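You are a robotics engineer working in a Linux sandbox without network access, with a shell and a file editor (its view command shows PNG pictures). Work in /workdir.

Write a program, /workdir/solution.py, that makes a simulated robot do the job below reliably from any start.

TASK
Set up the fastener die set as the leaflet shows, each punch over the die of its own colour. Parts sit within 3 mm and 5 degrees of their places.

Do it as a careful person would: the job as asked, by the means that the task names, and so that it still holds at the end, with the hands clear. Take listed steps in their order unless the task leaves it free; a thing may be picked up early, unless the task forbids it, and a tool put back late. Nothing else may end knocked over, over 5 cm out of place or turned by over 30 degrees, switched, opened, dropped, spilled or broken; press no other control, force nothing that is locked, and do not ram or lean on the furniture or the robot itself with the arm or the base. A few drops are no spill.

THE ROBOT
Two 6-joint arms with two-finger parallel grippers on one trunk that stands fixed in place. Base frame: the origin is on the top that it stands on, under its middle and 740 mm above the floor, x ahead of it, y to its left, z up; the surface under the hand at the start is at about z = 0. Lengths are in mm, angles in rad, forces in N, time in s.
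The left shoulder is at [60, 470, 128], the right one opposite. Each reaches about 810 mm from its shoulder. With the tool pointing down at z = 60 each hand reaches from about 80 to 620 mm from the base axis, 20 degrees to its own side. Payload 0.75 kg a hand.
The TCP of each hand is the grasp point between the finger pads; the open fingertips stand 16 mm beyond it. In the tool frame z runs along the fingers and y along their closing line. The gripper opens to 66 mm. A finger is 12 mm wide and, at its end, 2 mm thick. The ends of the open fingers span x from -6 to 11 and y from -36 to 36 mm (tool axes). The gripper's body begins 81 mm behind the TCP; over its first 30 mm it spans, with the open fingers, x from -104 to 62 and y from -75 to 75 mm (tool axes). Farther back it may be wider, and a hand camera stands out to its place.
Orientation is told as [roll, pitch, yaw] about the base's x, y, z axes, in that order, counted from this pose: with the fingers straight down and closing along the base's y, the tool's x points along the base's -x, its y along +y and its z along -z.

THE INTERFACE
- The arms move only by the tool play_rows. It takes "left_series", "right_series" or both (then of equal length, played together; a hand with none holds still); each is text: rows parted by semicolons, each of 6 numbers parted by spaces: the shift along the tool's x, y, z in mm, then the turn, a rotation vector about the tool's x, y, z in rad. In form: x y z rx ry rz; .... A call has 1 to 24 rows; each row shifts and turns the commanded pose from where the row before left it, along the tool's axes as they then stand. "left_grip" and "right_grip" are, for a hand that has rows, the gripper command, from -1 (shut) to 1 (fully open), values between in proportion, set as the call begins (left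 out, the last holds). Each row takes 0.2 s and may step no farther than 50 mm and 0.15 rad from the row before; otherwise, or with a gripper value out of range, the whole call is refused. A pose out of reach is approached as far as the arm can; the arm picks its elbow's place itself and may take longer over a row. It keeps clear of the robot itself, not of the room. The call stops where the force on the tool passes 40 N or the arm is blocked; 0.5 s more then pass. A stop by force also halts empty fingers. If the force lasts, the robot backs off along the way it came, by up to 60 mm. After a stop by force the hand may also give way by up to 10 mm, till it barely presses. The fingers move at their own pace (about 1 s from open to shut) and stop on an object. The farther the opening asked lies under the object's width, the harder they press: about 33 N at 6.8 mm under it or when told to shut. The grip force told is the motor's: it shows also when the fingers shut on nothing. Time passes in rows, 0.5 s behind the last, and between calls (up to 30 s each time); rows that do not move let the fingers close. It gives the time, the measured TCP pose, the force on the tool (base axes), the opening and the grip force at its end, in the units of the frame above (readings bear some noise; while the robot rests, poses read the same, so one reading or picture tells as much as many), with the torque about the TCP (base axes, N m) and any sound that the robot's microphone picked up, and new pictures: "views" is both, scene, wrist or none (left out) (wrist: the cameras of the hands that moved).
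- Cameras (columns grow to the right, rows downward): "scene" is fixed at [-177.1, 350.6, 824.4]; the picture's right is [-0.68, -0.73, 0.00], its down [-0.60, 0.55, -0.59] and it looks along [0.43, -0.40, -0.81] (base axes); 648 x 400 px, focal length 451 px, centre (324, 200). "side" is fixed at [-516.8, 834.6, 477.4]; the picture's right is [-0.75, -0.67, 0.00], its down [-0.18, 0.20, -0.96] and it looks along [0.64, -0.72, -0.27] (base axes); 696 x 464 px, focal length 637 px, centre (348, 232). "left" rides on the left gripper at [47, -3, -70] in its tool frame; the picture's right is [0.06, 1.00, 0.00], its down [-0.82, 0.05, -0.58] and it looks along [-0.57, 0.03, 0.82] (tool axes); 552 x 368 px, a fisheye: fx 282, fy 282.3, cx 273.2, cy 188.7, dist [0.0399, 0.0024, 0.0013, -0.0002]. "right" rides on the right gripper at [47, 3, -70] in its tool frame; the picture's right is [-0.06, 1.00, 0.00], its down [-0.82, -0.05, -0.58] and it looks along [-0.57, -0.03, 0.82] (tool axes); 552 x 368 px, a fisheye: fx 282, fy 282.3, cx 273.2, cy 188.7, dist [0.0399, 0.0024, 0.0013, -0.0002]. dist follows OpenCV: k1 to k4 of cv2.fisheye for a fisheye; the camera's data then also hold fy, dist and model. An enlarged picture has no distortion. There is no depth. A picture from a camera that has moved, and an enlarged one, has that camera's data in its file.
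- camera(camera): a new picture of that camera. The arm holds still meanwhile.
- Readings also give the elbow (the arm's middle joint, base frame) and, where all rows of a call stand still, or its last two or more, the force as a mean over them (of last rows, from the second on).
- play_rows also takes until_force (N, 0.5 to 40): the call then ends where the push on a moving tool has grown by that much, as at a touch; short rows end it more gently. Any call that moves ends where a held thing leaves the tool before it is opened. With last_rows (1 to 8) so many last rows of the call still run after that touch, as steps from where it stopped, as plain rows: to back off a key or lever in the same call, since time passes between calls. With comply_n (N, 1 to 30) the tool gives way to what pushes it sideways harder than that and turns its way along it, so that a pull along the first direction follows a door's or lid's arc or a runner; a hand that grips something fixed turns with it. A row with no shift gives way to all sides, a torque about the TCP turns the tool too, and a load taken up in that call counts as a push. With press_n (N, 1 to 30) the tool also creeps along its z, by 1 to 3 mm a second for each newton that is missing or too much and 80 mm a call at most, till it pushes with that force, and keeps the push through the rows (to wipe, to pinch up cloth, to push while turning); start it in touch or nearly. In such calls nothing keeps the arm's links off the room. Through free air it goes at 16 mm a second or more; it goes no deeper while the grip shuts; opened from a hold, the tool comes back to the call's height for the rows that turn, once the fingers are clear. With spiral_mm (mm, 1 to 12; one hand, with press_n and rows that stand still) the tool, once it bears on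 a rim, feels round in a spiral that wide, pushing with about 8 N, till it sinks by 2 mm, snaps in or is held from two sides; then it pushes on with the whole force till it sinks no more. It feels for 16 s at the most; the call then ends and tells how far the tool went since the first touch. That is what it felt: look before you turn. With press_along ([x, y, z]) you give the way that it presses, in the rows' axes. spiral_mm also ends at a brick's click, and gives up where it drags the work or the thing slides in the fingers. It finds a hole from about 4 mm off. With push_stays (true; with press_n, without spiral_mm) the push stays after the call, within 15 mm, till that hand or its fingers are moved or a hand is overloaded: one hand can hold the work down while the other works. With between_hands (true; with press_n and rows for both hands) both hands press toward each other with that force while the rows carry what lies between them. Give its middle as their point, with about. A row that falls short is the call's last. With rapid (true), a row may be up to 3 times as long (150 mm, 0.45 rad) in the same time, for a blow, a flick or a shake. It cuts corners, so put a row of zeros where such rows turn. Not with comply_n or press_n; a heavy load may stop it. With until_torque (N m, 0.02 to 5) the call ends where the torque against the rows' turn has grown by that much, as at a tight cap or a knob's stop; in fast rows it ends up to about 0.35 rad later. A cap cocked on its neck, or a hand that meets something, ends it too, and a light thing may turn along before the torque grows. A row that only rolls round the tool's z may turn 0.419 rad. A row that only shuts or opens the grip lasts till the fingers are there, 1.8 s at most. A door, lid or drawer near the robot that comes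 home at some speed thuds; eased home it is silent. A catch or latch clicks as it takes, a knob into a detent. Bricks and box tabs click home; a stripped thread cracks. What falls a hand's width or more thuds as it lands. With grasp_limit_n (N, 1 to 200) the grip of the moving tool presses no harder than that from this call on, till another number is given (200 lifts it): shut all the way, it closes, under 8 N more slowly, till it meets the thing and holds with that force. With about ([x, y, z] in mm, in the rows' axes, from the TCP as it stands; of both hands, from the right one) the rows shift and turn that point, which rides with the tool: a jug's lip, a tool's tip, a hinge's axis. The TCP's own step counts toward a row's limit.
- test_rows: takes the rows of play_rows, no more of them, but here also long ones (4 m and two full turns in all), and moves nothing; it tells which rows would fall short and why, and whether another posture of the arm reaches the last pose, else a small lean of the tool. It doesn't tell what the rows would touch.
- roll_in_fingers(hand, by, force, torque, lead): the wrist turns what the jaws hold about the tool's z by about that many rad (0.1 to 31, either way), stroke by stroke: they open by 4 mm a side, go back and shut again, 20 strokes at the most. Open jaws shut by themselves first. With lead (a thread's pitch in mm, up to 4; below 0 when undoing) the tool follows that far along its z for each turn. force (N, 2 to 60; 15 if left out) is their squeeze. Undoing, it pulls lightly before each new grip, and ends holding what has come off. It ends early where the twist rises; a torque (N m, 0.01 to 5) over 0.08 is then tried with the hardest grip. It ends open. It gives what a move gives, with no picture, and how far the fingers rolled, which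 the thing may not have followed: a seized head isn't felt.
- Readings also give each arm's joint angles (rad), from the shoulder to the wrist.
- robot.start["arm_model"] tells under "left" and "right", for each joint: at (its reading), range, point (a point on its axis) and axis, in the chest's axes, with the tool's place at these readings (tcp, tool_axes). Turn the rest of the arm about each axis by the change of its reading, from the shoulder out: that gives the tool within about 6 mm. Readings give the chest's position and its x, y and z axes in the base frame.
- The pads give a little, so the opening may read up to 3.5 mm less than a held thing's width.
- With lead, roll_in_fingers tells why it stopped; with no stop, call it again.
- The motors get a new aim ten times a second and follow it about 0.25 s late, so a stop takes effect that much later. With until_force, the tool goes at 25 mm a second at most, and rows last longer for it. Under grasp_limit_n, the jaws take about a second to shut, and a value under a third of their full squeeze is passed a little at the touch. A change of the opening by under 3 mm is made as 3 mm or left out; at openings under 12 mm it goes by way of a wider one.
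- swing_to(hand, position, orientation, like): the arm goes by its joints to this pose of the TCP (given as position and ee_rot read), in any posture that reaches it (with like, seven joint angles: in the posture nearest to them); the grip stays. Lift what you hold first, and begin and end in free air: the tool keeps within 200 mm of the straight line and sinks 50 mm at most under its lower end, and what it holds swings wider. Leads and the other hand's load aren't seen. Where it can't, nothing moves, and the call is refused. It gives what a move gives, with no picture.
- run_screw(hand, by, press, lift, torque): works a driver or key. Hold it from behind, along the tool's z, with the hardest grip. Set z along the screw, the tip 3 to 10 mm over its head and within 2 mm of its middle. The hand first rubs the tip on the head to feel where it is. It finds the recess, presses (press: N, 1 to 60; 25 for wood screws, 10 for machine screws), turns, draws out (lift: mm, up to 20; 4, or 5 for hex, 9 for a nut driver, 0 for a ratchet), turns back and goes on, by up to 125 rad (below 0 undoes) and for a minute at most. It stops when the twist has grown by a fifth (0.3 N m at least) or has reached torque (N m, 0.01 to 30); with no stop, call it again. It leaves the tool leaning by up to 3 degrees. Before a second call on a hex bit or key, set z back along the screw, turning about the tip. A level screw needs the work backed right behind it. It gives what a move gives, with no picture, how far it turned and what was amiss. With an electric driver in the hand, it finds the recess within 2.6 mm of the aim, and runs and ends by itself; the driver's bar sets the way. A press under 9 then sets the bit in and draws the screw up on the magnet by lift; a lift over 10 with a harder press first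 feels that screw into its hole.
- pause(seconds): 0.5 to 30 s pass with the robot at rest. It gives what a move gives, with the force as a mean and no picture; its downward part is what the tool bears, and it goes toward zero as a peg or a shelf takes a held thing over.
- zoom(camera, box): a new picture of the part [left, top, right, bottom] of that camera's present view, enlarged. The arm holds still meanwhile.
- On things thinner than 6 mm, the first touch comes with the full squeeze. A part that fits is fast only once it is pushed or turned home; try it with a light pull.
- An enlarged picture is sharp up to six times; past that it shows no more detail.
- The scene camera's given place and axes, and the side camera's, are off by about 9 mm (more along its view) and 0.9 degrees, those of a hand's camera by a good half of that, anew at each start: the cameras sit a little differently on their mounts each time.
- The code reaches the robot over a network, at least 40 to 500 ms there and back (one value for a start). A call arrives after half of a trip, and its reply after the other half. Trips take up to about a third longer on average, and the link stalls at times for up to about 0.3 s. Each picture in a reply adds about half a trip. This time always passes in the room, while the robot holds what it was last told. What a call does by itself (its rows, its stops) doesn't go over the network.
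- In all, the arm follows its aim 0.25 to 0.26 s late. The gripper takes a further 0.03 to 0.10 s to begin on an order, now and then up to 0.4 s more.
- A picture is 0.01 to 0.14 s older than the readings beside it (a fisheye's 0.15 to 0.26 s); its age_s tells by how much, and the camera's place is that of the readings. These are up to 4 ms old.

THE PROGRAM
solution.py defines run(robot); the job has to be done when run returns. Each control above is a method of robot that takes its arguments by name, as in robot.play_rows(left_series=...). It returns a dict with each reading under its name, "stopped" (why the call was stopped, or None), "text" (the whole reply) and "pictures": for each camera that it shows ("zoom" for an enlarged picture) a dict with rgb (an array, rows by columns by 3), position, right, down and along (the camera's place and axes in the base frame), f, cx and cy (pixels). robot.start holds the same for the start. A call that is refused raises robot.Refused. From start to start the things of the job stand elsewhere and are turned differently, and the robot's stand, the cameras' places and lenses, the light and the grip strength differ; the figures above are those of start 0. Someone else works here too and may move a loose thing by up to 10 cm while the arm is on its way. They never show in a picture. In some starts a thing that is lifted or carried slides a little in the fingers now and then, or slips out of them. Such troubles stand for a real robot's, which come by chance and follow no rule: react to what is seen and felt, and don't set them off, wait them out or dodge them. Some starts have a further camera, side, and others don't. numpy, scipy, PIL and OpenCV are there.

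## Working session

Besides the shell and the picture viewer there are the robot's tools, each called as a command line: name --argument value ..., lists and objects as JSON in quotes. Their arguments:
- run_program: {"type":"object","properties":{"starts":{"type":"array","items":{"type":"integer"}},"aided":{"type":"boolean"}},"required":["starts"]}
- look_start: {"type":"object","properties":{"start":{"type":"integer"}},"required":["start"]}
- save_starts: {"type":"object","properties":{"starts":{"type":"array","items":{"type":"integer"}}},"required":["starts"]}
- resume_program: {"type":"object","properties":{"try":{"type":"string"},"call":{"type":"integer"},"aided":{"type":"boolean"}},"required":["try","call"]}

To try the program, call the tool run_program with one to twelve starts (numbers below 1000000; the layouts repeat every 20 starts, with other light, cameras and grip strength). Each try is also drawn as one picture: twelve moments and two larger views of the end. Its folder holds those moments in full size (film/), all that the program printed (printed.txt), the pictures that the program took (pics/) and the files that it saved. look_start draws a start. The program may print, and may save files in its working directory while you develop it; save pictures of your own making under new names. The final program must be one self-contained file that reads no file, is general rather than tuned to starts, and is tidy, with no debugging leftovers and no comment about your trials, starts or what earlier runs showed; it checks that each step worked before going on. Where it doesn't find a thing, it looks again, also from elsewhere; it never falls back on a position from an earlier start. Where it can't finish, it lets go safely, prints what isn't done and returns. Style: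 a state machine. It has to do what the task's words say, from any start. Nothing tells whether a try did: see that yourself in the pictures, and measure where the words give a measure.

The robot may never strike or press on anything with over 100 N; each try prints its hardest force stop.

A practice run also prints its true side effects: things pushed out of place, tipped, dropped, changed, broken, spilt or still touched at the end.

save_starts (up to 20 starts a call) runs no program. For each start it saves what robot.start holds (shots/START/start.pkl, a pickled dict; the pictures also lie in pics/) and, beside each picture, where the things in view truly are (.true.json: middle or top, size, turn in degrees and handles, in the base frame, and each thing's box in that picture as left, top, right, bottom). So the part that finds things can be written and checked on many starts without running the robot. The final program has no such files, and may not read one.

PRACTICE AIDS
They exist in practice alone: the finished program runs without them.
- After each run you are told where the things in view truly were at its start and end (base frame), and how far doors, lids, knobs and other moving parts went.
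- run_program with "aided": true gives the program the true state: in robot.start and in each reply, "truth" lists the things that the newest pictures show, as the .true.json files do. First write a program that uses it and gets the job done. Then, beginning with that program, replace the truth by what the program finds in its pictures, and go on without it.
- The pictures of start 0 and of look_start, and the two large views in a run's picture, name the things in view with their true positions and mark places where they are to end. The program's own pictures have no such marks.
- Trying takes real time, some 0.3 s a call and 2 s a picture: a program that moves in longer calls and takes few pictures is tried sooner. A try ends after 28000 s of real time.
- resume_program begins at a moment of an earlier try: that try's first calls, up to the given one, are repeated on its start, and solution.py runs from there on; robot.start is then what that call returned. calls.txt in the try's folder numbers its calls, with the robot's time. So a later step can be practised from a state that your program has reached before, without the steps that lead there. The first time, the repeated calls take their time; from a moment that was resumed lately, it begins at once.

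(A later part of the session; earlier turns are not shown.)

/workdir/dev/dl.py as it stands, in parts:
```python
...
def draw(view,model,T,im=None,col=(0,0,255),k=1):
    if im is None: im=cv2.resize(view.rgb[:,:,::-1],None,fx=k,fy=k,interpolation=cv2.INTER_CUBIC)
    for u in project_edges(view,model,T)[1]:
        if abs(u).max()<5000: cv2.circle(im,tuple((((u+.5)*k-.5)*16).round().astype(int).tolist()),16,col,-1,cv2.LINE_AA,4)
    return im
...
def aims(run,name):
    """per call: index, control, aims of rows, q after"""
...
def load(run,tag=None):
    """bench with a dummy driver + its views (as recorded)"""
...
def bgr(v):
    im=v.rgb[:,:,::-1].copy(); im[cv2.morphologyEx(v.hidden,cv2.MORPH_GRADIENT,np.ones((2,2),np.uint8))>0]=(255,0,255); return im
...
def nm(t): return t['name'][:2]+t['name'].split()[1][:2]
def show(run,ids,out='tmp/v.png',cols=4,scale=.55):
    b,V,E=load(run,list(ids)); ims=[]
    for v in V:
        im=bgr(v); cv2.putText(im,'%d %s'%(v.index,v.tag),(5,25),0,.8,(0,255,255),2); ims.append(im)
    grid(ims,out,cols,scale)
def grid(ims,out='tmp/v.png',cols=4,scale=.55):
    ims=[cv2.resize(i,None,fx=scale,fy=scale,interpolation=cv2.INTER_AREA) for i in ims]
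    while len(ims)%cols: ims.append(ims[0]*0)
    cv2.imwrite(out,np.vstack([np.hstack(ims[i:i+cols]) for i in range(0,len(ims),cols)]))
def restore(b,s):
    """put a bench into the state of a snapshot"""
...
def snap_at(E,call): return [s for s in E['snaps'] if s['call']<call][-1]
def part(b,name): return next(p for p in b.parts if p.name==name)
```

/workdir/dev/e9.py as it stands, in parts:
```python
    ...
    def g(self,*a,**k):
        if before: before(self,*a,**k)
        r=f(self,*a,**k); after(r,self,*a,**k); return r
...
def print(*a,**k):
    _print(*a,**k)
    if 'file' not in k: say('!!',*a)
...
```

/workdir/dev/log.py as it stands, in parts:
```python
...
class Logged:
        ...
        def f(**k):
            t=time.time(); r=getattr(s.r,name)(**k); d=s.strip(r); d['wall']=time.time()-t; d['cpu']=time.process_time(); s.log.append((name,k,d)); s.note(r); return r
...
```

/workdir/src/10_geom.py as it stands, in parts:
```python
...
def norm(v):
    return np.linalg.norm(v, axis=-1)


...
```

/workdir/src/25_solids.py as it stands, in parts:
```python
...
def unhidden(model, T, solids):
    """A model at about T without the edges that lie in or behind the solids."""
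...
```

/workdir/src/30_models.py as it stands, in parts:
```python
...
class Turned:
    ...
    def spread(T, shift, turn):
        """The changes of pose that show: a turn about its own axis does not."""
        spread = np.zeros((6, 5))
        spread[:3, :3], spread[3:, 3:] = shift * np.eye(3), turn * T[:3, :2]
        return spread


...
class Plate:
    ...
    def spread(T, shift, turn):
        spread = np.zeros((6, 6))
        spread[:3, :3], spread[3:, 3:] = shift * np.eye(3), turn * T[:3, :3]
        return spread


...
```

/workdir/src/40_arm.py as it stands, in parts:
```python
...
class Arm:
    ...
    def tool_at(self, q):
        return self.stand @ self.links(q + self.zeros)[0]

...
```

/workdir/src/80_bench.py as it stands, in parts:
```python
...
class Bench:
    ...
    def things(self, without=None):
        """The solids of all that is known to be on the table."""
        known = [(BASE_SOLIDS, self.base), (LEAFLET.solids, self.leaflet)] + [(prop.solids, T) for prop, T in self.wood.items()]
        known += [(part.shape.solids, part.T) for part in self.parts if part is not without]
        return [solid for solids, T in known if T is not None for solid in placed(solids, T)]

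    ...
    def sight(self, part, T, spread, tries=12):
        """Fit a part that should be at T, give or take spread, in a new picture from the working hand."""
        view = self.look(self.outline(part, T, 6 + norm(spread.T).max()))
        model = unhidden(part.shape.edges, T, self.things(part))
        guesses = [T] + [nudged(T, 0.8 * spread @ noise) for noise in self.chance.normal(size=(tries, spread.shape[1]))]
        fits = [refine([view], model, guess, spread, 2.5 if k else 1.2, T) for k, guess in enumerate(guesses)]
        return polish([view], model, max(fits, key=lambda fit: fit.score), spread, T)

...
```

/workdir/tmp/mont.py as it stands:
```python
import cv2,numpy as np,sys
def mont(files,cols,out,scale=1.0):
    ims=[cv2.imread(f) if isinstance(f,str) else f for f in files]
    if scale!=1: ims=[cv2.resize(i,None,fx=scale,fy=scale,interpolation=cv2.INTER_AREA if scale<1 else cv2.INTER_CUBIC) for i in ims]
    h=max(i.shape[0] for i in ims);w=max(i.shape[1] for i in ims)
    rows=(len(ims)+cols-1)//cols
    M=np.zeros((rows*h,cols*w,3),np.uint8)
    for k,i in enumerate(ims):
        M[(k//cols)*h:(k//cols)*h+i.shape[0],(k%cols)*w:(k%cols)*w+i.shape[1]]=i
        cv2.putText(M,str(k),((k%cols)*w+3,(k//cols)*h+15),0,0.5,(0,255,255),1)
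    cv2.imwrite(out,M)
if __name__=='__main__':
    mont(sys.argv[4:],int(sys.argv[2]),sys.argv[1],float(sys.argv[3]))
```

```bash
cd /workdir && grep -v learn runs/013_start311/say.txt | grep -A68 "plan rivet die" | head -62 | cut -c1-120; echo; grep -B14 -A3 "did not slide" runs/013_start300/say.txt | head -20| cut -c1-120
```

```text
257   plan rivet die left beta -15 open 36.0 stop None
257 == APPROACH rivet die t=463 cpu=31
261   sight rivet die v94 sup 0.78 seen 1.00 [-0.2 -0.9  0.1  0.1  0.  -0. ]
261 == GRASP rivet die t=474 cpu=31
262   straight z=52.1 [-0.4 -2.4  2.5  0.1  0.1 -0. ] F [ 1.6 -0.5  3.7]
263   settle [-1.   0.7 -2.1  0.8 -0.1 -0.2] F [ 3.4 -3.6  2.4]
264   straight z=28.1 [-1.3 -1.6  1.3 -0.1  0.1 -0.2] F [ 0.9 -2.2  2.2]
269   settle [ 0.5 -0.3  0.5 -0.4 -0.1  0.2] F [ 8.  -8.1 -4.2]
271   grip 0 18.7
272   straight z=74.0 [-0.2  1.4 -0.7  0.2  0.4  0.4] F [-1.5 -0.4 -5.4]
272 == CARRY rivet die t=492 cpu=31
274   sight rivet die v95 sup 0.89 seen 0.71 [ 0.4 -0.3  0.1 -0.3 -0.2 -0. ]
277   sight rivet die v96 sup 0.85 seen 0.72 [ 0.1 -0.1 -0.5  0.1 -0.1 -0. ]
277 == INSERT rivet die t=500 cpu=32
278   straight z=59.6 [ 0.9  0.4 -3.1  0.4  0.1 -0. ] F [-1.4  1.9  2.4]
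280   seat v97 [ 0.1 -0.4 -0.5 -0.1 -0.2 -0. ]
281   sight rivet die v98 sup 0.82 seen 0.72 [-0.1 -0.1 -0.2  0.   0.1 -0. ]
284   straight z=54.9 [ 1.3  1.7 -1.1  0.3  0.2 -0. ] F [  5.8 -11.3  -2.7]
289   settle [ 0.5  0.3  0.2 -0.2 -0.2  0. ] F [  7.  -16.1  -0.4]
290   straight z=45.9 [-0.8 -2.4  5.5 -0.8 -0.2 -0. ] F [-5.1 12.2  4.1]
290 !! INSERT: the rivet die did not slide into its seat
290 == RECOVER rivet die t=518 cpu=32
292   straight z=141.4 [ 1.5  0.7 -2.6 -0.2 -0.2  0.5] F [-6.5 15.5 -4.4]
292 == CARRY rivet die t=525 cpu=32
294   sight rivet die v99 sup 0.89 seen 0.72 [ 0.2  0.1  0.5 -0.1 -0.1 -0. ]
297   sight rivet die v100 sup 0.87 seen 0.72 [-0.3  0.  -0.2  0.   0.  -0. ]
297 == INSERT rivet die t=532 cpu=32
298   straight z=59.9 [-0.3  2.5 -5.6  0.4  0.4  0.1] F [-3.4  8.1 -1. ]
300   seat v101 [ 0.1 -0.5 -0.5 -0.  -0.2  0. ]
301   sight rivet die v102 sup 0.84 seen 0.72 [ 0.  -0.1 -0.1  0.2  0.1  0. ]
307   straight z=54.7 [-0.1 -2.1  3.6 -0.3 -0.1 -0. ] F [-6.2 16.3 -2.9]
308   straight z=54.7 [ 0.3  0.1  3.5 -0.6 -0.4  0.2] F [  7.8 -18.1  -0.2]
309   settle [ 1.8 -0.9  3.6 -1.  -0.6  0.1] F [-4.9 10.8 -0.2]
310   straight z=45.7 [ 0.9 -3.1  5.9 -0.9 -0.5 -0.3] F [-7.2 15.3 -0.2]
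310 !! INSERT: the rivet die did not slide into its seat
310 == RECOVER rivet die t=552 cpu=33
312   straight z=141.5 [-0.   1.2 -2.6  0.1  0.   0.1] F [-7.7 16.  -5.5]
312 == CARRY rivet die t=558 cpu=33
314   sight rivet die v103 sup 0.90 seen 0.72 [ 0.1  0.2  0.4 -0.5 -0.1 -0. ]
317   sight rivet die v104 sup 0.86 seen 0.71 [ 0.3 -0.3 -0.   0.1 -0.1 -0. ]
317 == INSERT rivet die t=565 cpu=33
318   straight z=59.8 [ 0.1 -0.   2.  -0.1 -0.  -0.2] F [  7.7 -17.5  -0.5]
320   seat v105 [ 0.  -0.4 -0.5 -0.1 -0.1 -0. ]
321   sight rivet die v106 sup 0.83 seen 0.71 [-0.3  0.  -0.3 -0.  -0.1 -0. ]
322   straight z=54.7 [-0.6  1.2 -0.3 -0.   0.3  0.1] F [ 1.  -3.1  1.5]
323   settle [ 0.4 -0.1 -0.2 -0.4  0.1  0.1] F [-0.9  2.1  1.5]
324   straight z=45.7 [-0.5  0.2  2.1  0.  -0.  -0.2] F [-4.3  9.9 -1. ]
325   straight z=40.7 [ 0.4 -0.5  3.8 -0.2  0.1 -0.1] F [-0.4 -0.7  2.7]
325 !! INSERT: the rivet die did not slide into its seat
325 == RECOVER rivet die t=577 cpu=33
327   straight z=134.5 [ 1.2  1.4 -0.5  0.2  0.1  0.2] F [-8. 16. -5.]
327 == CARRY rivet die t=583 cpu=33
329   sight rivet die v107 sup 0.87 seen 0.72 [ 0.2 -0.3  0.3 -0.1  0.1 -0. ]
332   sight rivet die v108 sup 0.86 seen 0.71 [-0.2  0.6  0.2  0.1 -0.  -0. ]
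332 == INSERT rivet die t=590 cpu=34
333   straight z=59.9 [-1.3  1.6 -2.8  0.4  0.3  0.2] F [-5.5 13.6 -2.1]
335   seat v109 [-0.  -0.3 -0.2 -0.1 -0.1  0. ]
336   sight rivet die v110 sup 0.81 seen 0.71 [ 0.   0.1 -0.2  0.1 -0.4 -0. ]
344   settle [ 0.1 -1.7  0.8 -0.5 -0.5  0.1] F [ 4.3 -9.7 -1.2]
345   straight z=45.7 [ 1.9 -1.7  5.9 -0.9 -0.4 -0.1] F [-5.1  9.9  1.7]
345 !! INSERT: the rivet die did not slide into its seat
345 == RECOVER rivet die t=608 cpu=34

220   straight z=28.6 [ 2.   1.3 -1.4  0.1 -0.1  0.4] F [ 2.4 -2.4  1.9]
223   settle [-0.9 -0.4 -0.6  0.2 -0.1  0.1] F [10.5 -9.9 -0.6]
225   grip 0 18.6
226   straight z=72.7 [-0.3  0.7 -1.5  0.1 -0.   0.3] F [-1.1 -1.  -5. ]
226 == CARRY snap die t=401 cpu=26
228   sight snap die v96 sup 0.83 seen 0.65 [-0.1  0.1 -0.3 -0.5  0.5  0. ]
232   sight snap die v97 sup 0.87 seen 0.65 [-0.4  0.1  0.1  0.1  0.2  0. ]
232 == INSERT snap die t=411 cpu=27
233   straight z=57.9 [ 1.1  0.9  0.5  0.2 -0.2 -0.2] F [ 1.9 -1.9  2.7]
235   seat v98 [ 0.1 -0.1 -0.1  0.1 -0.1 -0. ]
236   sight snap die v99 sup 0.85 seen 0.66 [-0.   0.2  0.1  0.   0.1  0. ]
237   straight z=52.6 [-0.  -0.3  0.2  0.1  0.1  0.5] F [ 0.6 -0.2  2.8]
244   settle [ 0.2 -0.  -0.4 -0.7 -0.6 -0.2] F [ 2.3 -3.8 -2. ]
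245   straight z=43.6 [ 0.1 -1.2  5.1 -0.2 -0.1  0.2] F [-6.3 12.1  3.1]
245 !! INSERT: the snap die did not slide into its seat
245 == RECOVER snap die t=427 cpu=27
247   straight z=138.6 [ 0.9 -0.3  1.3 -0.1 -0.2  0.5] F [-0.3  0.1 -5. ]
247 == CARRY snap die t=433 cpu=27
249   sight snap die v100 sup 0.88 seen 0.65 [ 0.4 -0.5  0.1  0.1  0.1  0. ]
252   sight snap die v101 sup 0.86 seen 0.65 [-0.2  0.3 -0.2 -0.1  0.   0. ]
```

```bash
cd /workdir && cat > tmp/b.py <<'EOF'
exec(open('dev/dl.py').read())
run,name,lo,hi=sys.argv[1],sys.argv[2],int(sys.argv[3]),int(sys.argv[4])
a,out=aims('runs/'+run,name); f=lambda v:' '.join('%4d'%x for x in np.round(v*1000))
for (i0,_,A0,q0,_),(i,n,A,q,d) in zip(out,out[1:]):
    if lo<=i<=hi and n!='pause':
        if i<=lo+1: print(q.round(2))
        print(i,'%2d'%len(A),'dcmd',f(A[-1]-A0[-1]),'| dq',f(q-q0),'| lead',f(A[-1]-q),'| F',np.round(d[name+'_force']))
EOF
python tmp/b.py 013_start311 left 277 325
```

```text
[ 1.14  0.88  0.77  0.03  1.26 -0.08]
278  6 dcmd  -10   12   36    6  -47    0 | dq   -4   23   20    4  -37   -3 | lead   -2  -19    4    0   -9    4 | F [-1.  2.  2.]
282  3 dcmd    0    0    1    5   -4   -5 | dq    0    2    0    7   -3    0 | lead   -2  -21    5   -2   -9   -1 | F [ 1. -5.  1.]
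283  3 dcmd    0    7    0    0    0   -1 | dq   -2    0   14    3   -9   -5 | lead    0  -14   -9   -5    0    3 | F [-4.  6.  0.]
284  7 dcmd   10  -45   26  -11  -25   13 | dq    1  -12   15  -10  -12    3 | lead    9  -47    2   -6  -12   13 | F [  6. -11.  -3.]
285  3 dcmd    1   -1    0    0   -1    1 | dq    2    0    0    0    0    2 | lead    9  -48    2   -6  -13   12 | F [ 1. -1. -4.]
286  3 dcmd    0   -1    0    0   -2    0 | dq    2   -1    0   -5   -8    2 | lead    7  -47    2   -1   -7   10 | F [  8. -18.  -1.]
287  3 dcmd    1   -1    2    0    0    0 | dq    0   -6   10    1   -7    0 | lead    9  -43   -6   -2    0   10 | F [  9. -18.  -0.]
288  3 dcmd    0    0    0    0    0    0 | dq    0    0    0    0    0    0 | lead    9  -43   -6   -2    0   10 | F [  8. -17.  -0.]
289  3 dcmd    0    0    0    0    0    0 | dq    0    0    0    0    0    0 | lead    9  -43   -6   -2    0   10 | F [  7. -16.  -0.]
290 10 dcmd    0   38   16    3  -25    0 | dq    3    2   11    4  -23    1 | lead    6   -6   -1   -3   -2    9 | F [-5. 12.  4.]
292 24 dcmd   -8   28 -385   -3  330   10 | dq   -2   17 -323   -5  301   14 | lead    1    5  -63   -2   27    5 | F [-6. 16. -4.]
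295 17 dcmd    7  -37  298    2 -229  -17 | dq    0  -11  230    3 -195  -14 | lead    8  -21    5   -2   -8    2 | F [ 3. -5.  3.]
298  8 dcmd   -9    0   50    6  -51    0 | dq   -3   -3   72    7  -60   -3 | lead    1  -19  -17   -4    1    5 | F [-3.  8. -1.]
302  3 dcmd    0    0    0    5  -19   -5 | dq    0    0   -7    4   -9    0 | lead    1  -19   -9   -3  -11    0 | F [-5.  8. -1.]
303  3 dcmd    0    3    0    0    0   -1 | dq    0    0    1    0   -6    0 | lead    1  -16  -10   -3   -4   -1 | F [-5. 10. -0.]
304  3 dcmd    0    0   11    0    0   -1 | dq    1    0   15   -4  -13    0 | lead    1  -16  -13    1    9   -2 | F [ 3. -8.  1.]
305  6 dcmd    0  -38   10   -1    0    0 | dq   -1   -7   -1    2   15    0 | lead    2  -47   -2   -2   -6   -2 | F [ 3. -8. -3.]
306  3 dcmd    0    0    4    3  -17   -2 | dq    0   -5    5   -2  -18    0 | lead    1  -42   -3    3   -4   -4 | F [  8. -17.  -1.]
307  6 dcmd   11   36  -27  -14   15   17 | dq    5   15  -27   -7   22    5 | lead    7  -21   -3   -4  -12    7 | F [-6. 16. -3.]
308  7 dcmd   -9  -30   16    0   -5    0 | dq   -1  -18   36   -3  -25    2 | lead   -1  -33  -23    0    9    5 | F [  8. -18.  -0.]
309  4 dcmd    0   22    0    1  -16  -10 | dq   -2    1   -1    1   -7   -4 | lead    1  -12  -22    0    0    0 | F [-5. 11. -0.]
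310  9 dcmd    8   17    0    1   -5    0 | dq    2   16   -9    2   -5   -5 | lead    7  -11  -13   -1    0    5 | F [-7. 15. -0.]
312 21 dcmd   -8   42 -387   -4  341   11 | dq   -1   28 -347   -2  321    7 | lead    0    2  -53   -3   19    8 | F [-8. 16. -6.]
315 17 dcmd    8  -45  303    1 -229  -10 | dq    3  -18  241   -1 -202   -2 | lead    5  -25    9   -1   -8    0 | F [ 4. -6.  2.]
318  9 dcmd  -10  -29   59    5  -55    0 | dq   -4   -9   65    5  -56   -5 | lead   -2  -46    3   -1   -8    5 | F [  8. -18.  -0.]
322  6 dcmd    0   27   16    2  -19    0 | dq   -2   -1   27    7  -23   -2 | lead    0  -17   -8   -6   -4    7 | F [ 1. -3.  2.]
323  3 dcmd    0    0    0    0   -9   -9 | dq   -1    0    0    0   -9    0 | lead    1  -17   -8   -6   -4   -2 | F [-1.  2.  2.]
324  7 dcmd    7    8   16   -3  -15    0 | dq    3    7    7   -5   -8   -3 | lead    5  -16    1   -3  -11    1 | F [-4. 10. -1.]
325  6 dcmd   -7    3   10    0  -14   10 | dq   -2    5    2    3  -10    0 | lead   -1  -18    9   -7  -15   11 | F [-0. -1.  3.]
```

```bash
cd /workdir && cat > tmp/c.py <<'EOF'
exec(open('dev/dl.py').read())
R=[];G=[]
for run in sys.argv[1:]:
  for name in ('left','right'):
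    a,out=aims(run,name)
    for (i0,n0,A0,q0,d0),(i,n,A,q,d) in zip(out,out[1:]):
        if d['stopped'] or 'out of reach' in d['text']: break
        if n=='play_rows' and d[name+'_position'][2]<160:
            R.append(np.r_[q,(A[-1]-q)*1000,norm(d[name+'_force'][:2])])
            if len(A)==1: G.append((q[2],norm(np.array(d[name+'_position'])-d0[name+'_position'])))
R=np.array(R);G=np.array(G)
for lo,hi in zip([0,.8,.9,1,1.1,1.2,1.3,1.5,1.8,2.1],[.8,.9,1,1.1,1.2,1.3,1.5,1.8,2.1,3]):
    m=(R[:,2]>lo)&(R[:,2]<=hi); g=G[(G[:,0]>lo)&(G[:,0]<=hi),1]
    print(lo,hi,m.sum(),'mean',R[m,6:12].mean(0).round(),'sd',R[m,6:12].std(0).round(1),'F',R[m,12].mean().round(1),'grip',len(g),np.sqrt((g**2).mean()).round(1) if len(g) else '',g.max().round(1) if len(g) else '')
EOF
python tmp/c.py runs/013_*
```

```text
0 0.8 46 mean [  4. -24. -10.  -3.  -2.   5.] sd [ 3.3 16.3 21.1  3.5 11.4  4.2] F 8.7 grip 0  
0.8 0.9 63 mean [  1. -18. -14.  -1.   1.   3.] sd [ 5.6 15.7 12.8  3.3  7.9  6.1] F 9.8 grip 4 3.1 5.9
0.9 1 39 mean [  3. -23.  -6.   0.  -4.   3.] sd [ 4.4 14.4 11.4  1.9  6.1  5.6] F 5.9 grip 5 3.4 5.9
1 1.1 62 mean [  1. -17. -21.   3.   1.   6.] sd [ 4.4 14.  20.1  5.5  9.6  5.7] F 6.5 grip 3 2.6 3.5
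1.1 1.2 110 mean [  1. -21.  -9.  -0.  -2.   3.] sd [ 4.6 15.5 14.8  3.4  8.7  5.2] F 6.0 grip 9 2.8 5.2
1.2 1.3 87 mean [ -0.  -9. -22.   3.   2.   6.] sd [ 6.3 15.5 17.8  3.9  7.2 11.5] F 4.7 grip 8 3.2 7.0
1.3 1.5 122 mean [  2. -19. -10.  -0.   1.   2.] sd [ 5.7 14.7 11.6  4.2  5.5  6.2] F 4.2 grip 9 1.2 2.1
1.5 1.8 117 mean [  1. -15.  -9.   1.   1.   3.] sd [ 5.2 12.3  8.5  3.6  5.7  5.5] F 3.5 grip 15 1.6 3.8
1.8 2.1 170 mean [  1. -11.  -9.   0.   2.   4.] sd [ 5.5 12.  11.1  5.5  6.5  7.5] F 2.5 grip 21 2.1 7.0
2.1 3 136 mean [ 3. -7. -6.  2.  1.  4.] sd [ 7.2 10.1  8.9  5.3  8.2  6.8] F 2.5 grip 24 1.5 4.4
```

```bash
cd /workdir && cat > tmp/c2.py <<'EOF'
exec(open('dev/dl.py').read())
f=lambda v:' '.join('%4d'%x for x in np.round(v*1000))
for run in sys.argv[1:]:
  for name in ('left','right'):
    a,out=aims(run,name)
    for (i0,n0,A0,q0,d0),(i,n,A,q,d) in zip(out,out[1:]):
        if d['stopped'] or 'out of reach' in d['text']: break
        dp=np.array(d[name+'_position'])-d0[name+'_position']
        if n=='play_rows' and len(A)==1 and norm(dp)>2.5: print(run[-3:],i,'dt %.1f'%(d['t']-d0['t']),'%2d>%2d'%(d0[name+'_opening'],d[name+'_opening']),q[[2,4]].round(1),'lead',f(A0[-1]-q0),'| dq',f(q-q0),dp.round(1))
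EOF
python tmp/c2.py runs/013_*
```

```text
300 308 dt 1.2 18>35 [1.2 1.3] lead    6  -17   13    1  -16   -5 | dq    7   -1    4    7  -11   -1 [-4.2 -3.  -0.7]
300 340 dt 1.0 18>35 [0.9 1.4] lead   -1  -15   10    1  -10    7 | dq    5    2    0    2    7    1 [-3.9  0.4 -1.3]
300 387 dt 1.2 37>20 [1.  1.1] lead   -3   -7    0   -1   -6    1 | dq    0    4    0    0    7    0 [-0.8 -1.6 -3. ]
300 479 dt 1.0 17>34 [1.  1.5] lead   -2   -4    9   -1  -17    4 | dq  -11    0    4    0   -4    0 [ 5.3 -2.2 -1.3]
300 489 dt 1.2 34>17 [1.8 1. ] lead    7    0    0   -2   -7   -3 | dq    0    4    0    0    8   -6 [-0.7 -1.9 -1.9]
300 506 dt 1.1 17>34 [1.2 1.3] lead    1   -6   12   -5  -22    8 | dq  -10   -3    4   -4  -26    3 [6.8 1.6 0.6]
300 539 dt 1.0 17>34 [1.2 1.5] lead   -1   -6    8   -2  -15    0 | dq   -8   -1    5    0   -8   -3 [ 3.5 -1.4 -1.2]
302 310 dt 1.1 20>37 [1.3 1.2] lead    5   -5    0   -1  -12    7 | dq    0    4    7    0   -9    0 [-0.3  0.6 -4. ]
302 276 dt 1.1 18>35 [2.1 0.9] lead    1    0   -2    2   -5    7 | dq   -7    0    2   -9  -13    0 [ 4.2  1.1 -0.6]
302 413 dt 1.3 17>34 [1.8 1.1] lead   -3    5  -10    1   -1   12 | dq    0    6    0    0    1    0 [ 0.1 -0.6 -2.6]
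302 592 dt 1.2 17>34 [1.9 1.3] lead    4    4   -7    9   -9    2 | dq   15   -1    1   11   -2    0 [-6.9  1.1  0.2]
306 222 dt 1.2 18>34 [0.8 1.1] lead    0   -6   -5   -5   -3    7 | dq   -6   -1    0   -9   14    0 [ 4.9  3.2 -0.1]
306 316 dt 1.2 20>37 [2.1 0.9] lead    3  -12    8    2  -14    4 | dq   -1    0    9    2  -22    0 [ 0.7  1.2 -2.1]
306 347 dt 1.3 20>37 [2.2 1. ] lead    5   -9    7   -2   -7    3 | dq    3    7    2    0  -11    0 [ 0.   1.3 -2.5]
311 422 dt 2.1 20>37 [1.2 1.3] lead    1  -19   20   -1  -20    4 | dq    0    2    4   -2  -14    0 [ 1.  -1.2 -2.3]
311 433 dt 1.3 38>20 [1. 1.] lead    4  -15    5    1   -6   12 | dq    1    3    1   -3    2   12 [-0.8 -0.8 -2.6]
315 436 dt 1.2 20>37 [1.8 1. ] lead   -5   -3   -3    4   -5   -3 | dq    0    4    5    0   -9   -2 [ 0.1  0.1 -2.7]
315 473 dt 1.1 20>37 [1.5 1.1] lead   -1   10  -22   -6    1   15 | dq    0    8    0   -5   -2    4 [ 0.8 -0.6 -3.7]
315 516 dt 1.8 41>57 [1.2 1.3] lead   10   12  -31   -2   14    6 | dq    2    0    9    0   -7    1 [-1.2 -0.6 -2.8]
315 642 dt 1.4 17>34 [2.1 1.2] lead    9   11  -21    2    9    2 | dq    2    1    8    0  -15    0 [-0.4 -0.3 -2.6]
315 912 dt 2.1 17>34 [1.2 1.4] lead   -3    9  -27    1    8   -2 | dq    0    3    4    3    2   -2 [-1.2 -1.3 -2.8]
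```

```bash
cd /workdir && cat > tmp/c3.py <<'EOF'
exec(open('dev/dl.py').read())
import matplotlib; matplotlib.use('Agg'); import matplotlib.pyplot as plt
items=[a.split(':') for a in sys.argv[1:]]
fig,ax=plt.subplots(6,len(items),figsize=(14,8),squeeze=False)
for c,(run,name) in enumerate(items):
    a,out=aims('runs/'+run,name); R=[]
    for (i0,n0,A0,q0,d0),(i,n,A,q,d) in zip(out,out[1:]):
        if d['stopped'] or 'out of reach' in d['text']: print(run,i,d['stopped'],[l[:150] for l in d['text'].split('\n') if 'out of reach' in l])
        if n=='play_rows' and len(A)>3:
            s=np.sign(A[-2]-A[-3]); R.append(np.r_[i,(A[-1]-q)*1000,s,q[2]])
    R=np.array(R)
    for j in range(6):
        ax[j,c].scatter(R[:,0],R[:,1+j],c=np.where(R[:,7+j]>0,'r','b'),s=np.where(R[:,13]>1.15,9,1.5)); ax[j,c].grid()
    ax[0,c].set_title(run+name)
plt.tight_layout(); plt.savefig('tmp/v.png',dpi=90)
EOF
python tmp/c3.py 013_start315:right 013_start300:left 013_start302:right 012_start303:right
```

```text
Traceback (most recent call last):
  File "/workdir/tmp/c3.py", line 2, in <module>
    import matplotlib; matplotlib.use('Agg'); import matplotlib.pyplot as plt
    ^^^^^^^^^^^^^^^^^
ModuleNotFoundError: No module named 'matplotlib'
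```

View /workdir/tmp/v.png

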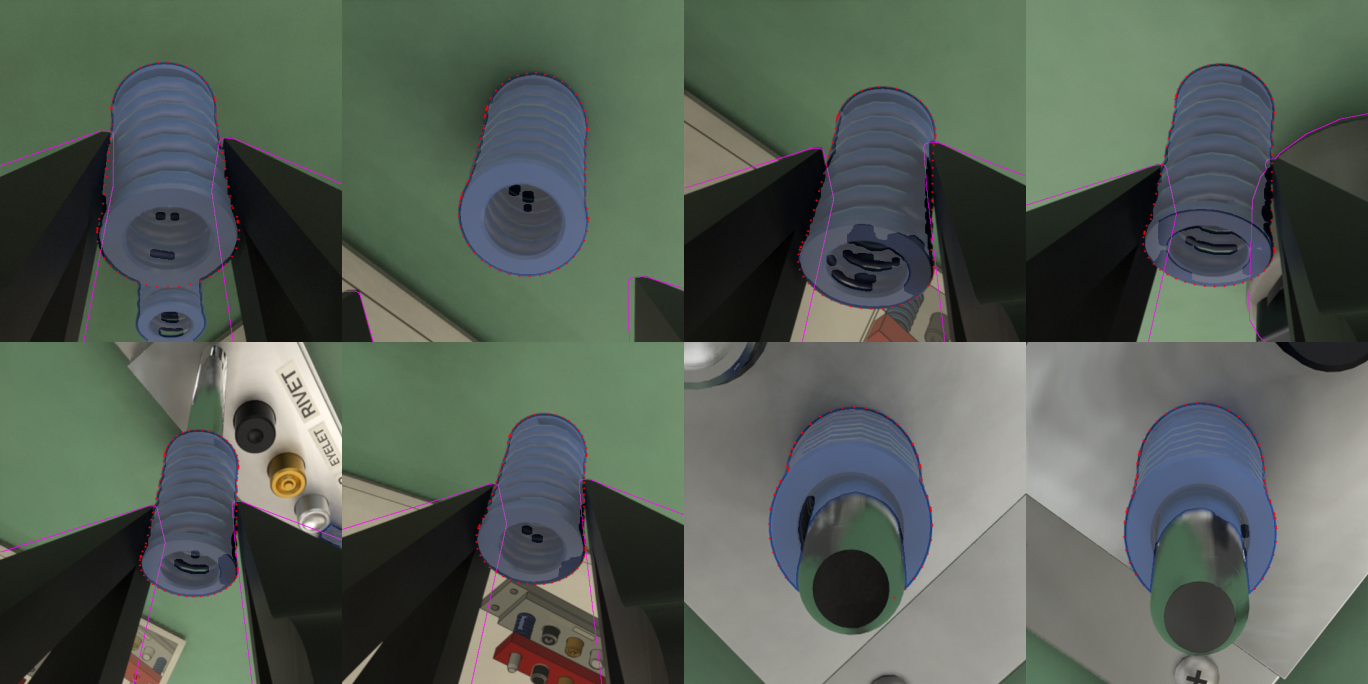

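```bash
cd /workdir && cat > tmp/c3.py <<'EOF'
exec(open('dev/dl.py').read())
items=[a.split(':') for a in sys.argv[1:]]
W,H=300,120; im=np.full((6*H,W*len(items),3),255,np.uint8)
for c,(run,name) in enumerate(items):
    a,out=aims('runs/'+run,name); R=[]
    for (i0,n0,A0,q0,d0),(i,n,A,q,d) in zip(out,out[1:]):
        if d['stopped'] or 'out of reach' in d['text']: print(run,i,d['stopped'],[l[:150] for l in d['text'].split('\n') if 'out of reach' in l])
        if n=='play_rows' and len(A)>3:
            s=np.sign(A[-2]-A[-3]); R.append(np.r_[i,(A[-1]-q)*1000,s,q[2]])
    R=np.array(R)
    for j in range(6):
        k=1 if j in(1,2) else 2
        for y in(-20,0,20): cv2.line(im,(c*W,j*H+H//2-y*k),(c*W+W-10,j*H+H//2-y*k),(0,0,0) if y==0 else (200,200,200))
        for r in R: cv2.circle(im,(int(c*W+r[0]/R[-1,0]*(W-10)),int(j*H+H//2-np.clip(r[1+j]*k,-58,58))),2 if r[13]>1.15 else 1,(0,0,255) if r[7+j]>0 else (255,0,0),-1)
cv2.imwrite('tmp/v.png',im)
EOF
python tmp/c3.py 013_start315:right 013_start300:left 013_start302:right 012_start303:right
```

```text
012_start303 338 stopped in row 5 (right hand): the force on the tool passed its limit at 52 N (the readings are from after the stop); the commanded pose is now the measured one []
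```

View /workdir/tmp/v.png

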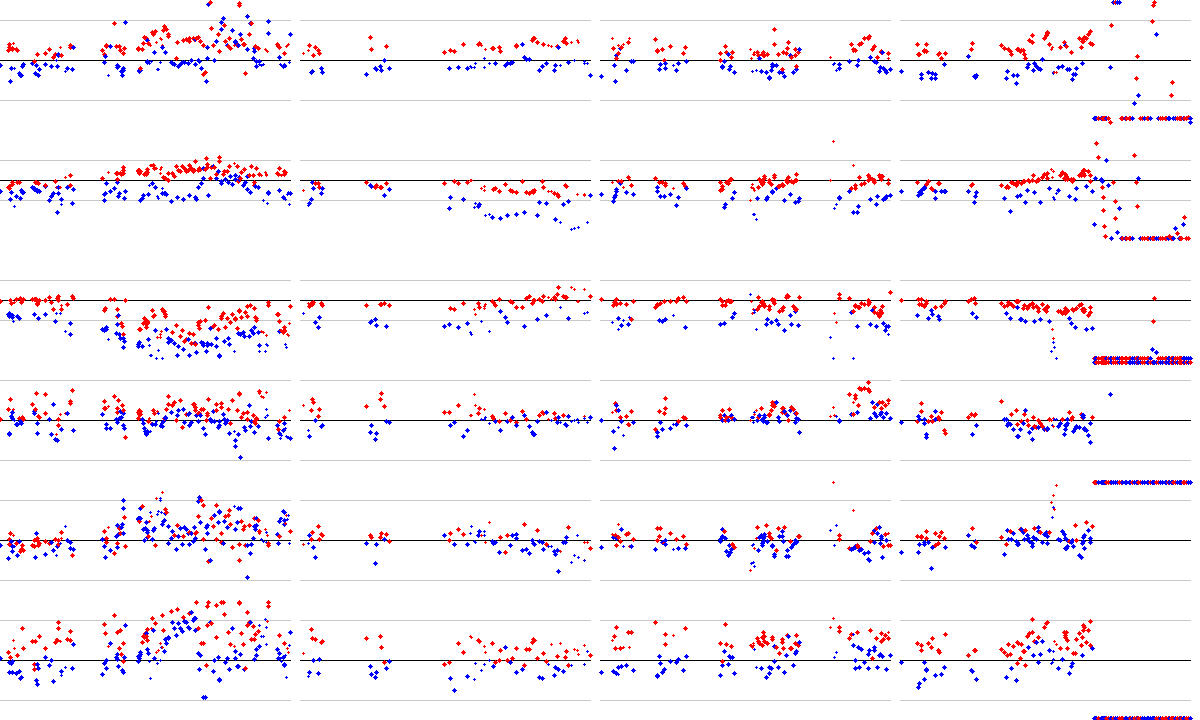

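```bash
cd /workdir; F='learn\|== GRASP\|== CHOOSE\|== APPR\|== SURV\|== FIND\|== RECOV\|== CARRY'; grep -v "$F" runs/013_start302/say.txt | grep -A48 "plan eyelet punch" | grep -v straight | head -36 | cut -c1-130; echo; grep -v "$F" runs/013_start311/say.txt | grep -A14 "plan eyelet punch" | grep -v straight | head -32 | cut -c1-130
```

```text
417   plan eyelet punch left beta -70 open 35.0 stop [140. 110.   9.]
421   sight eyelet punch v127 sup 0.65 seen 1.00 [-0.2 -0.4  0.5  0.2 -0.  -0. ]
422   settle [ 0.8 -0.3 -0.1  0.2 -0.1  0.3] F [1.9 1.3 2.8]
425   settle [ 0.1  0.4 -1.1  0.3 -0.1  0.1] F [ 2.7 -7.3 -3.1]
427   grip 0 17.8
430   sight eyelet punch v128 sup 0.65 seen 0.75 [-0.4 -1.  -1.7 -0.7 -0.2 -0.2]
431   sight eyelet punch v129 sup 0.65 seen 0.75 [-0.3 -1.  -1.7 -0.7 -0.  -0.1]
432   sight eyelet punch v130 sup 0.67 seen 0.75 [-0.3 -1.  -1.7 -0.6 -0.1 -0.1]
435   sight eyelet punch v131 sup 0.65 seen 0.75 [ 0.1  0.2  0.1 -0.   0.  -0. ]
436   sight eyelet punch v132 sup 0.65 seen 0.75 [ 0.2  0.2 -0.1  0.1  0.1 -0. ]
437   sight eyelet punch v133 sup 0.66 seen 0.75 [ 0.1  0.2 -0.1  0.4  0.2 -0.1]
437 == SET_DOWN eyelet punch t=815 cpu=51
438   settle [-0.8 -0.3  0.8 -0.3 -0.1 -0. ] F [-0.7 -1.   1.7]
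439 == RELEASE eyelet punch t=822 cpu=51
441   grip 35.0 34.7
444   sight eyelet punch v134 sup 0.39 seen 1.00 [-0.8  4.  -1.5 -1.8 -1.1  3.7]
444 !! RELEASE: the eyelet punch did not stay where it was put
447   grip 34.7 34.7
480   found eyelet punch [140. 113.   8.] 78 rivet punch [ 166. -120.   19.] 0 ['punch holder', 'plate rest']
480   plan eyelet punch right beta -70 open 35.0 stop None
485   sight eyelet punch v153 sup 0.52 seen 1.00 [ 0.7 -0.3  0.6  1.1  0.7 -0.3]
485 !! APPROACH: the eyelet punch is not where it was
488   grip 34.7 34.7
529   found eyelet punch [141. 113.   9.] 78 rivet punch [ 166. -120.   19.] 0 ['punch holder', 'plate rest']
529   plan eyelet punch right beta -40 open 35.0 stop None
533   sight eyelet punch v172 sup 0.60 seen 1.00 [-0.1  0.1 -0.1  0.3  0.1 -0.3]
534   settle [ 0.6  0.1  0.5 -0.1 -0.2 -0.1] F [0.8 1.2 3.8]
536   settle [-0.3 -0.3  0.1 -0.2 -0.  -0.1] F [ 0.8 -3.3  4.3]
538   grip 0 17.8
541   sight eyelet punch v173 sup 0.82 seen 0.77 [ 0.  -0.2  0.2 -0.   0.1  0.4]
545   sight eyelet punch v174 sup 0.00 seen 0.00 [0. 0. 0. 0. 0. 0.]
546   sight eyelet punch v175 sup 0.00 seen 0.00 [0. 0. 0. 0. 0. 0.]
547   sight eyelet punch v176 sup 0.73 seen 0.10 [-0.4  0.4 15.2 -1.9 -2.4  0. ]
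547 == INSERT eyelet punch t=1015 cpu=70
550   seat v177 [-0.3  0.5  0.2  0.2 -0.3 -0.2]
551   sight eyelet punch v178 sup 0.56 seen 0.09 [ 0.  -1.  -1.   0.3  0.7  0. ]

562   plan eyelet punch right beta 135 open 35.0 stop [  80. -150.    9.]
565   sight eyelet punch v153 sup 0.67 seen 0.96 [ 0.2  0.4  0.7 -0.   0.7  0. ]
567   settle [-0.5  1.8 -0.5 -0.1 -0.1  0.1] F [-0.9  1.8  3.6]
568   settle [ 0.7  0.7 -0.4 -0.  -0.3  0.1] F [-0.8  0.5  3.5]
570   grip 0 17.5
573   sight eyelet punch v154 sup 0.65 seen 0.77 [-0.3  0.5  0.2 -0.6 -1.6 -0. ]
574   sight eyelet punch v155 sup 0.63 seen 0.77 [-0.3  0.5  0.  -0.8 -3.6 -0. ]
575   sight eyelet punch v156 sup 0.61 seen 0.77 [-0.2  0.5  0.1 -0.6 -2.3 -0. ]
575 !! CARRY: there is no place to put the eyelet punch down
579   sight eyelet punch v157 sup 0.60 seen 0.77 [-0.3 -0.3 -0.2 -0.3 -1.3 -0. ]
580   sight eyelet punch v158 sup 0.59 seen 0.77 [ 2.9 -0.8 -1.8  0.5  1.4 -0. ]
```

```bash
cd /workdir && cat > tmp/a.py <<'EOF'
exec(open('dev/dl.py').read())
ims=[]
for arg in sys.argv[1:]:
    run,ids=arg.split(':'); ids=[int(i) for i in ids.split(',')]
    b,V,E=load('runs/'+run,ids)
    for v in V:
        s=snap_at(E,v.meta['call']); restore(b,s); im=bgr(v)
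        if s['part']:
            p=part(b,s['part'])
            if 'fit' in v.meta: T=f=v.meta['fit']
            else:
                T=v.arm.tool_at(v.q)@s['held'] if s['held'] is not None and v.tag!='release' else p.T if p.T is not None else b.base@p.seat
                b.look=lambda pts:v
                f=b.sight(p,T,p.shape.spread(T,2,.05)).T
            im=draw(v,unhidden(p.shape.edges,T,b.things(p)),f,im)
        cv2.putText(im,'%d %s'%(v.index,v.tag),(5,25),0,.8,(0,255,255),2); ims.append(im)
grid(ims,scale=.62)
EOF
python tmp/a.py 013_start302:127,128,134,153,173,174 013_start311:153,154
```

```text
(no output)
```

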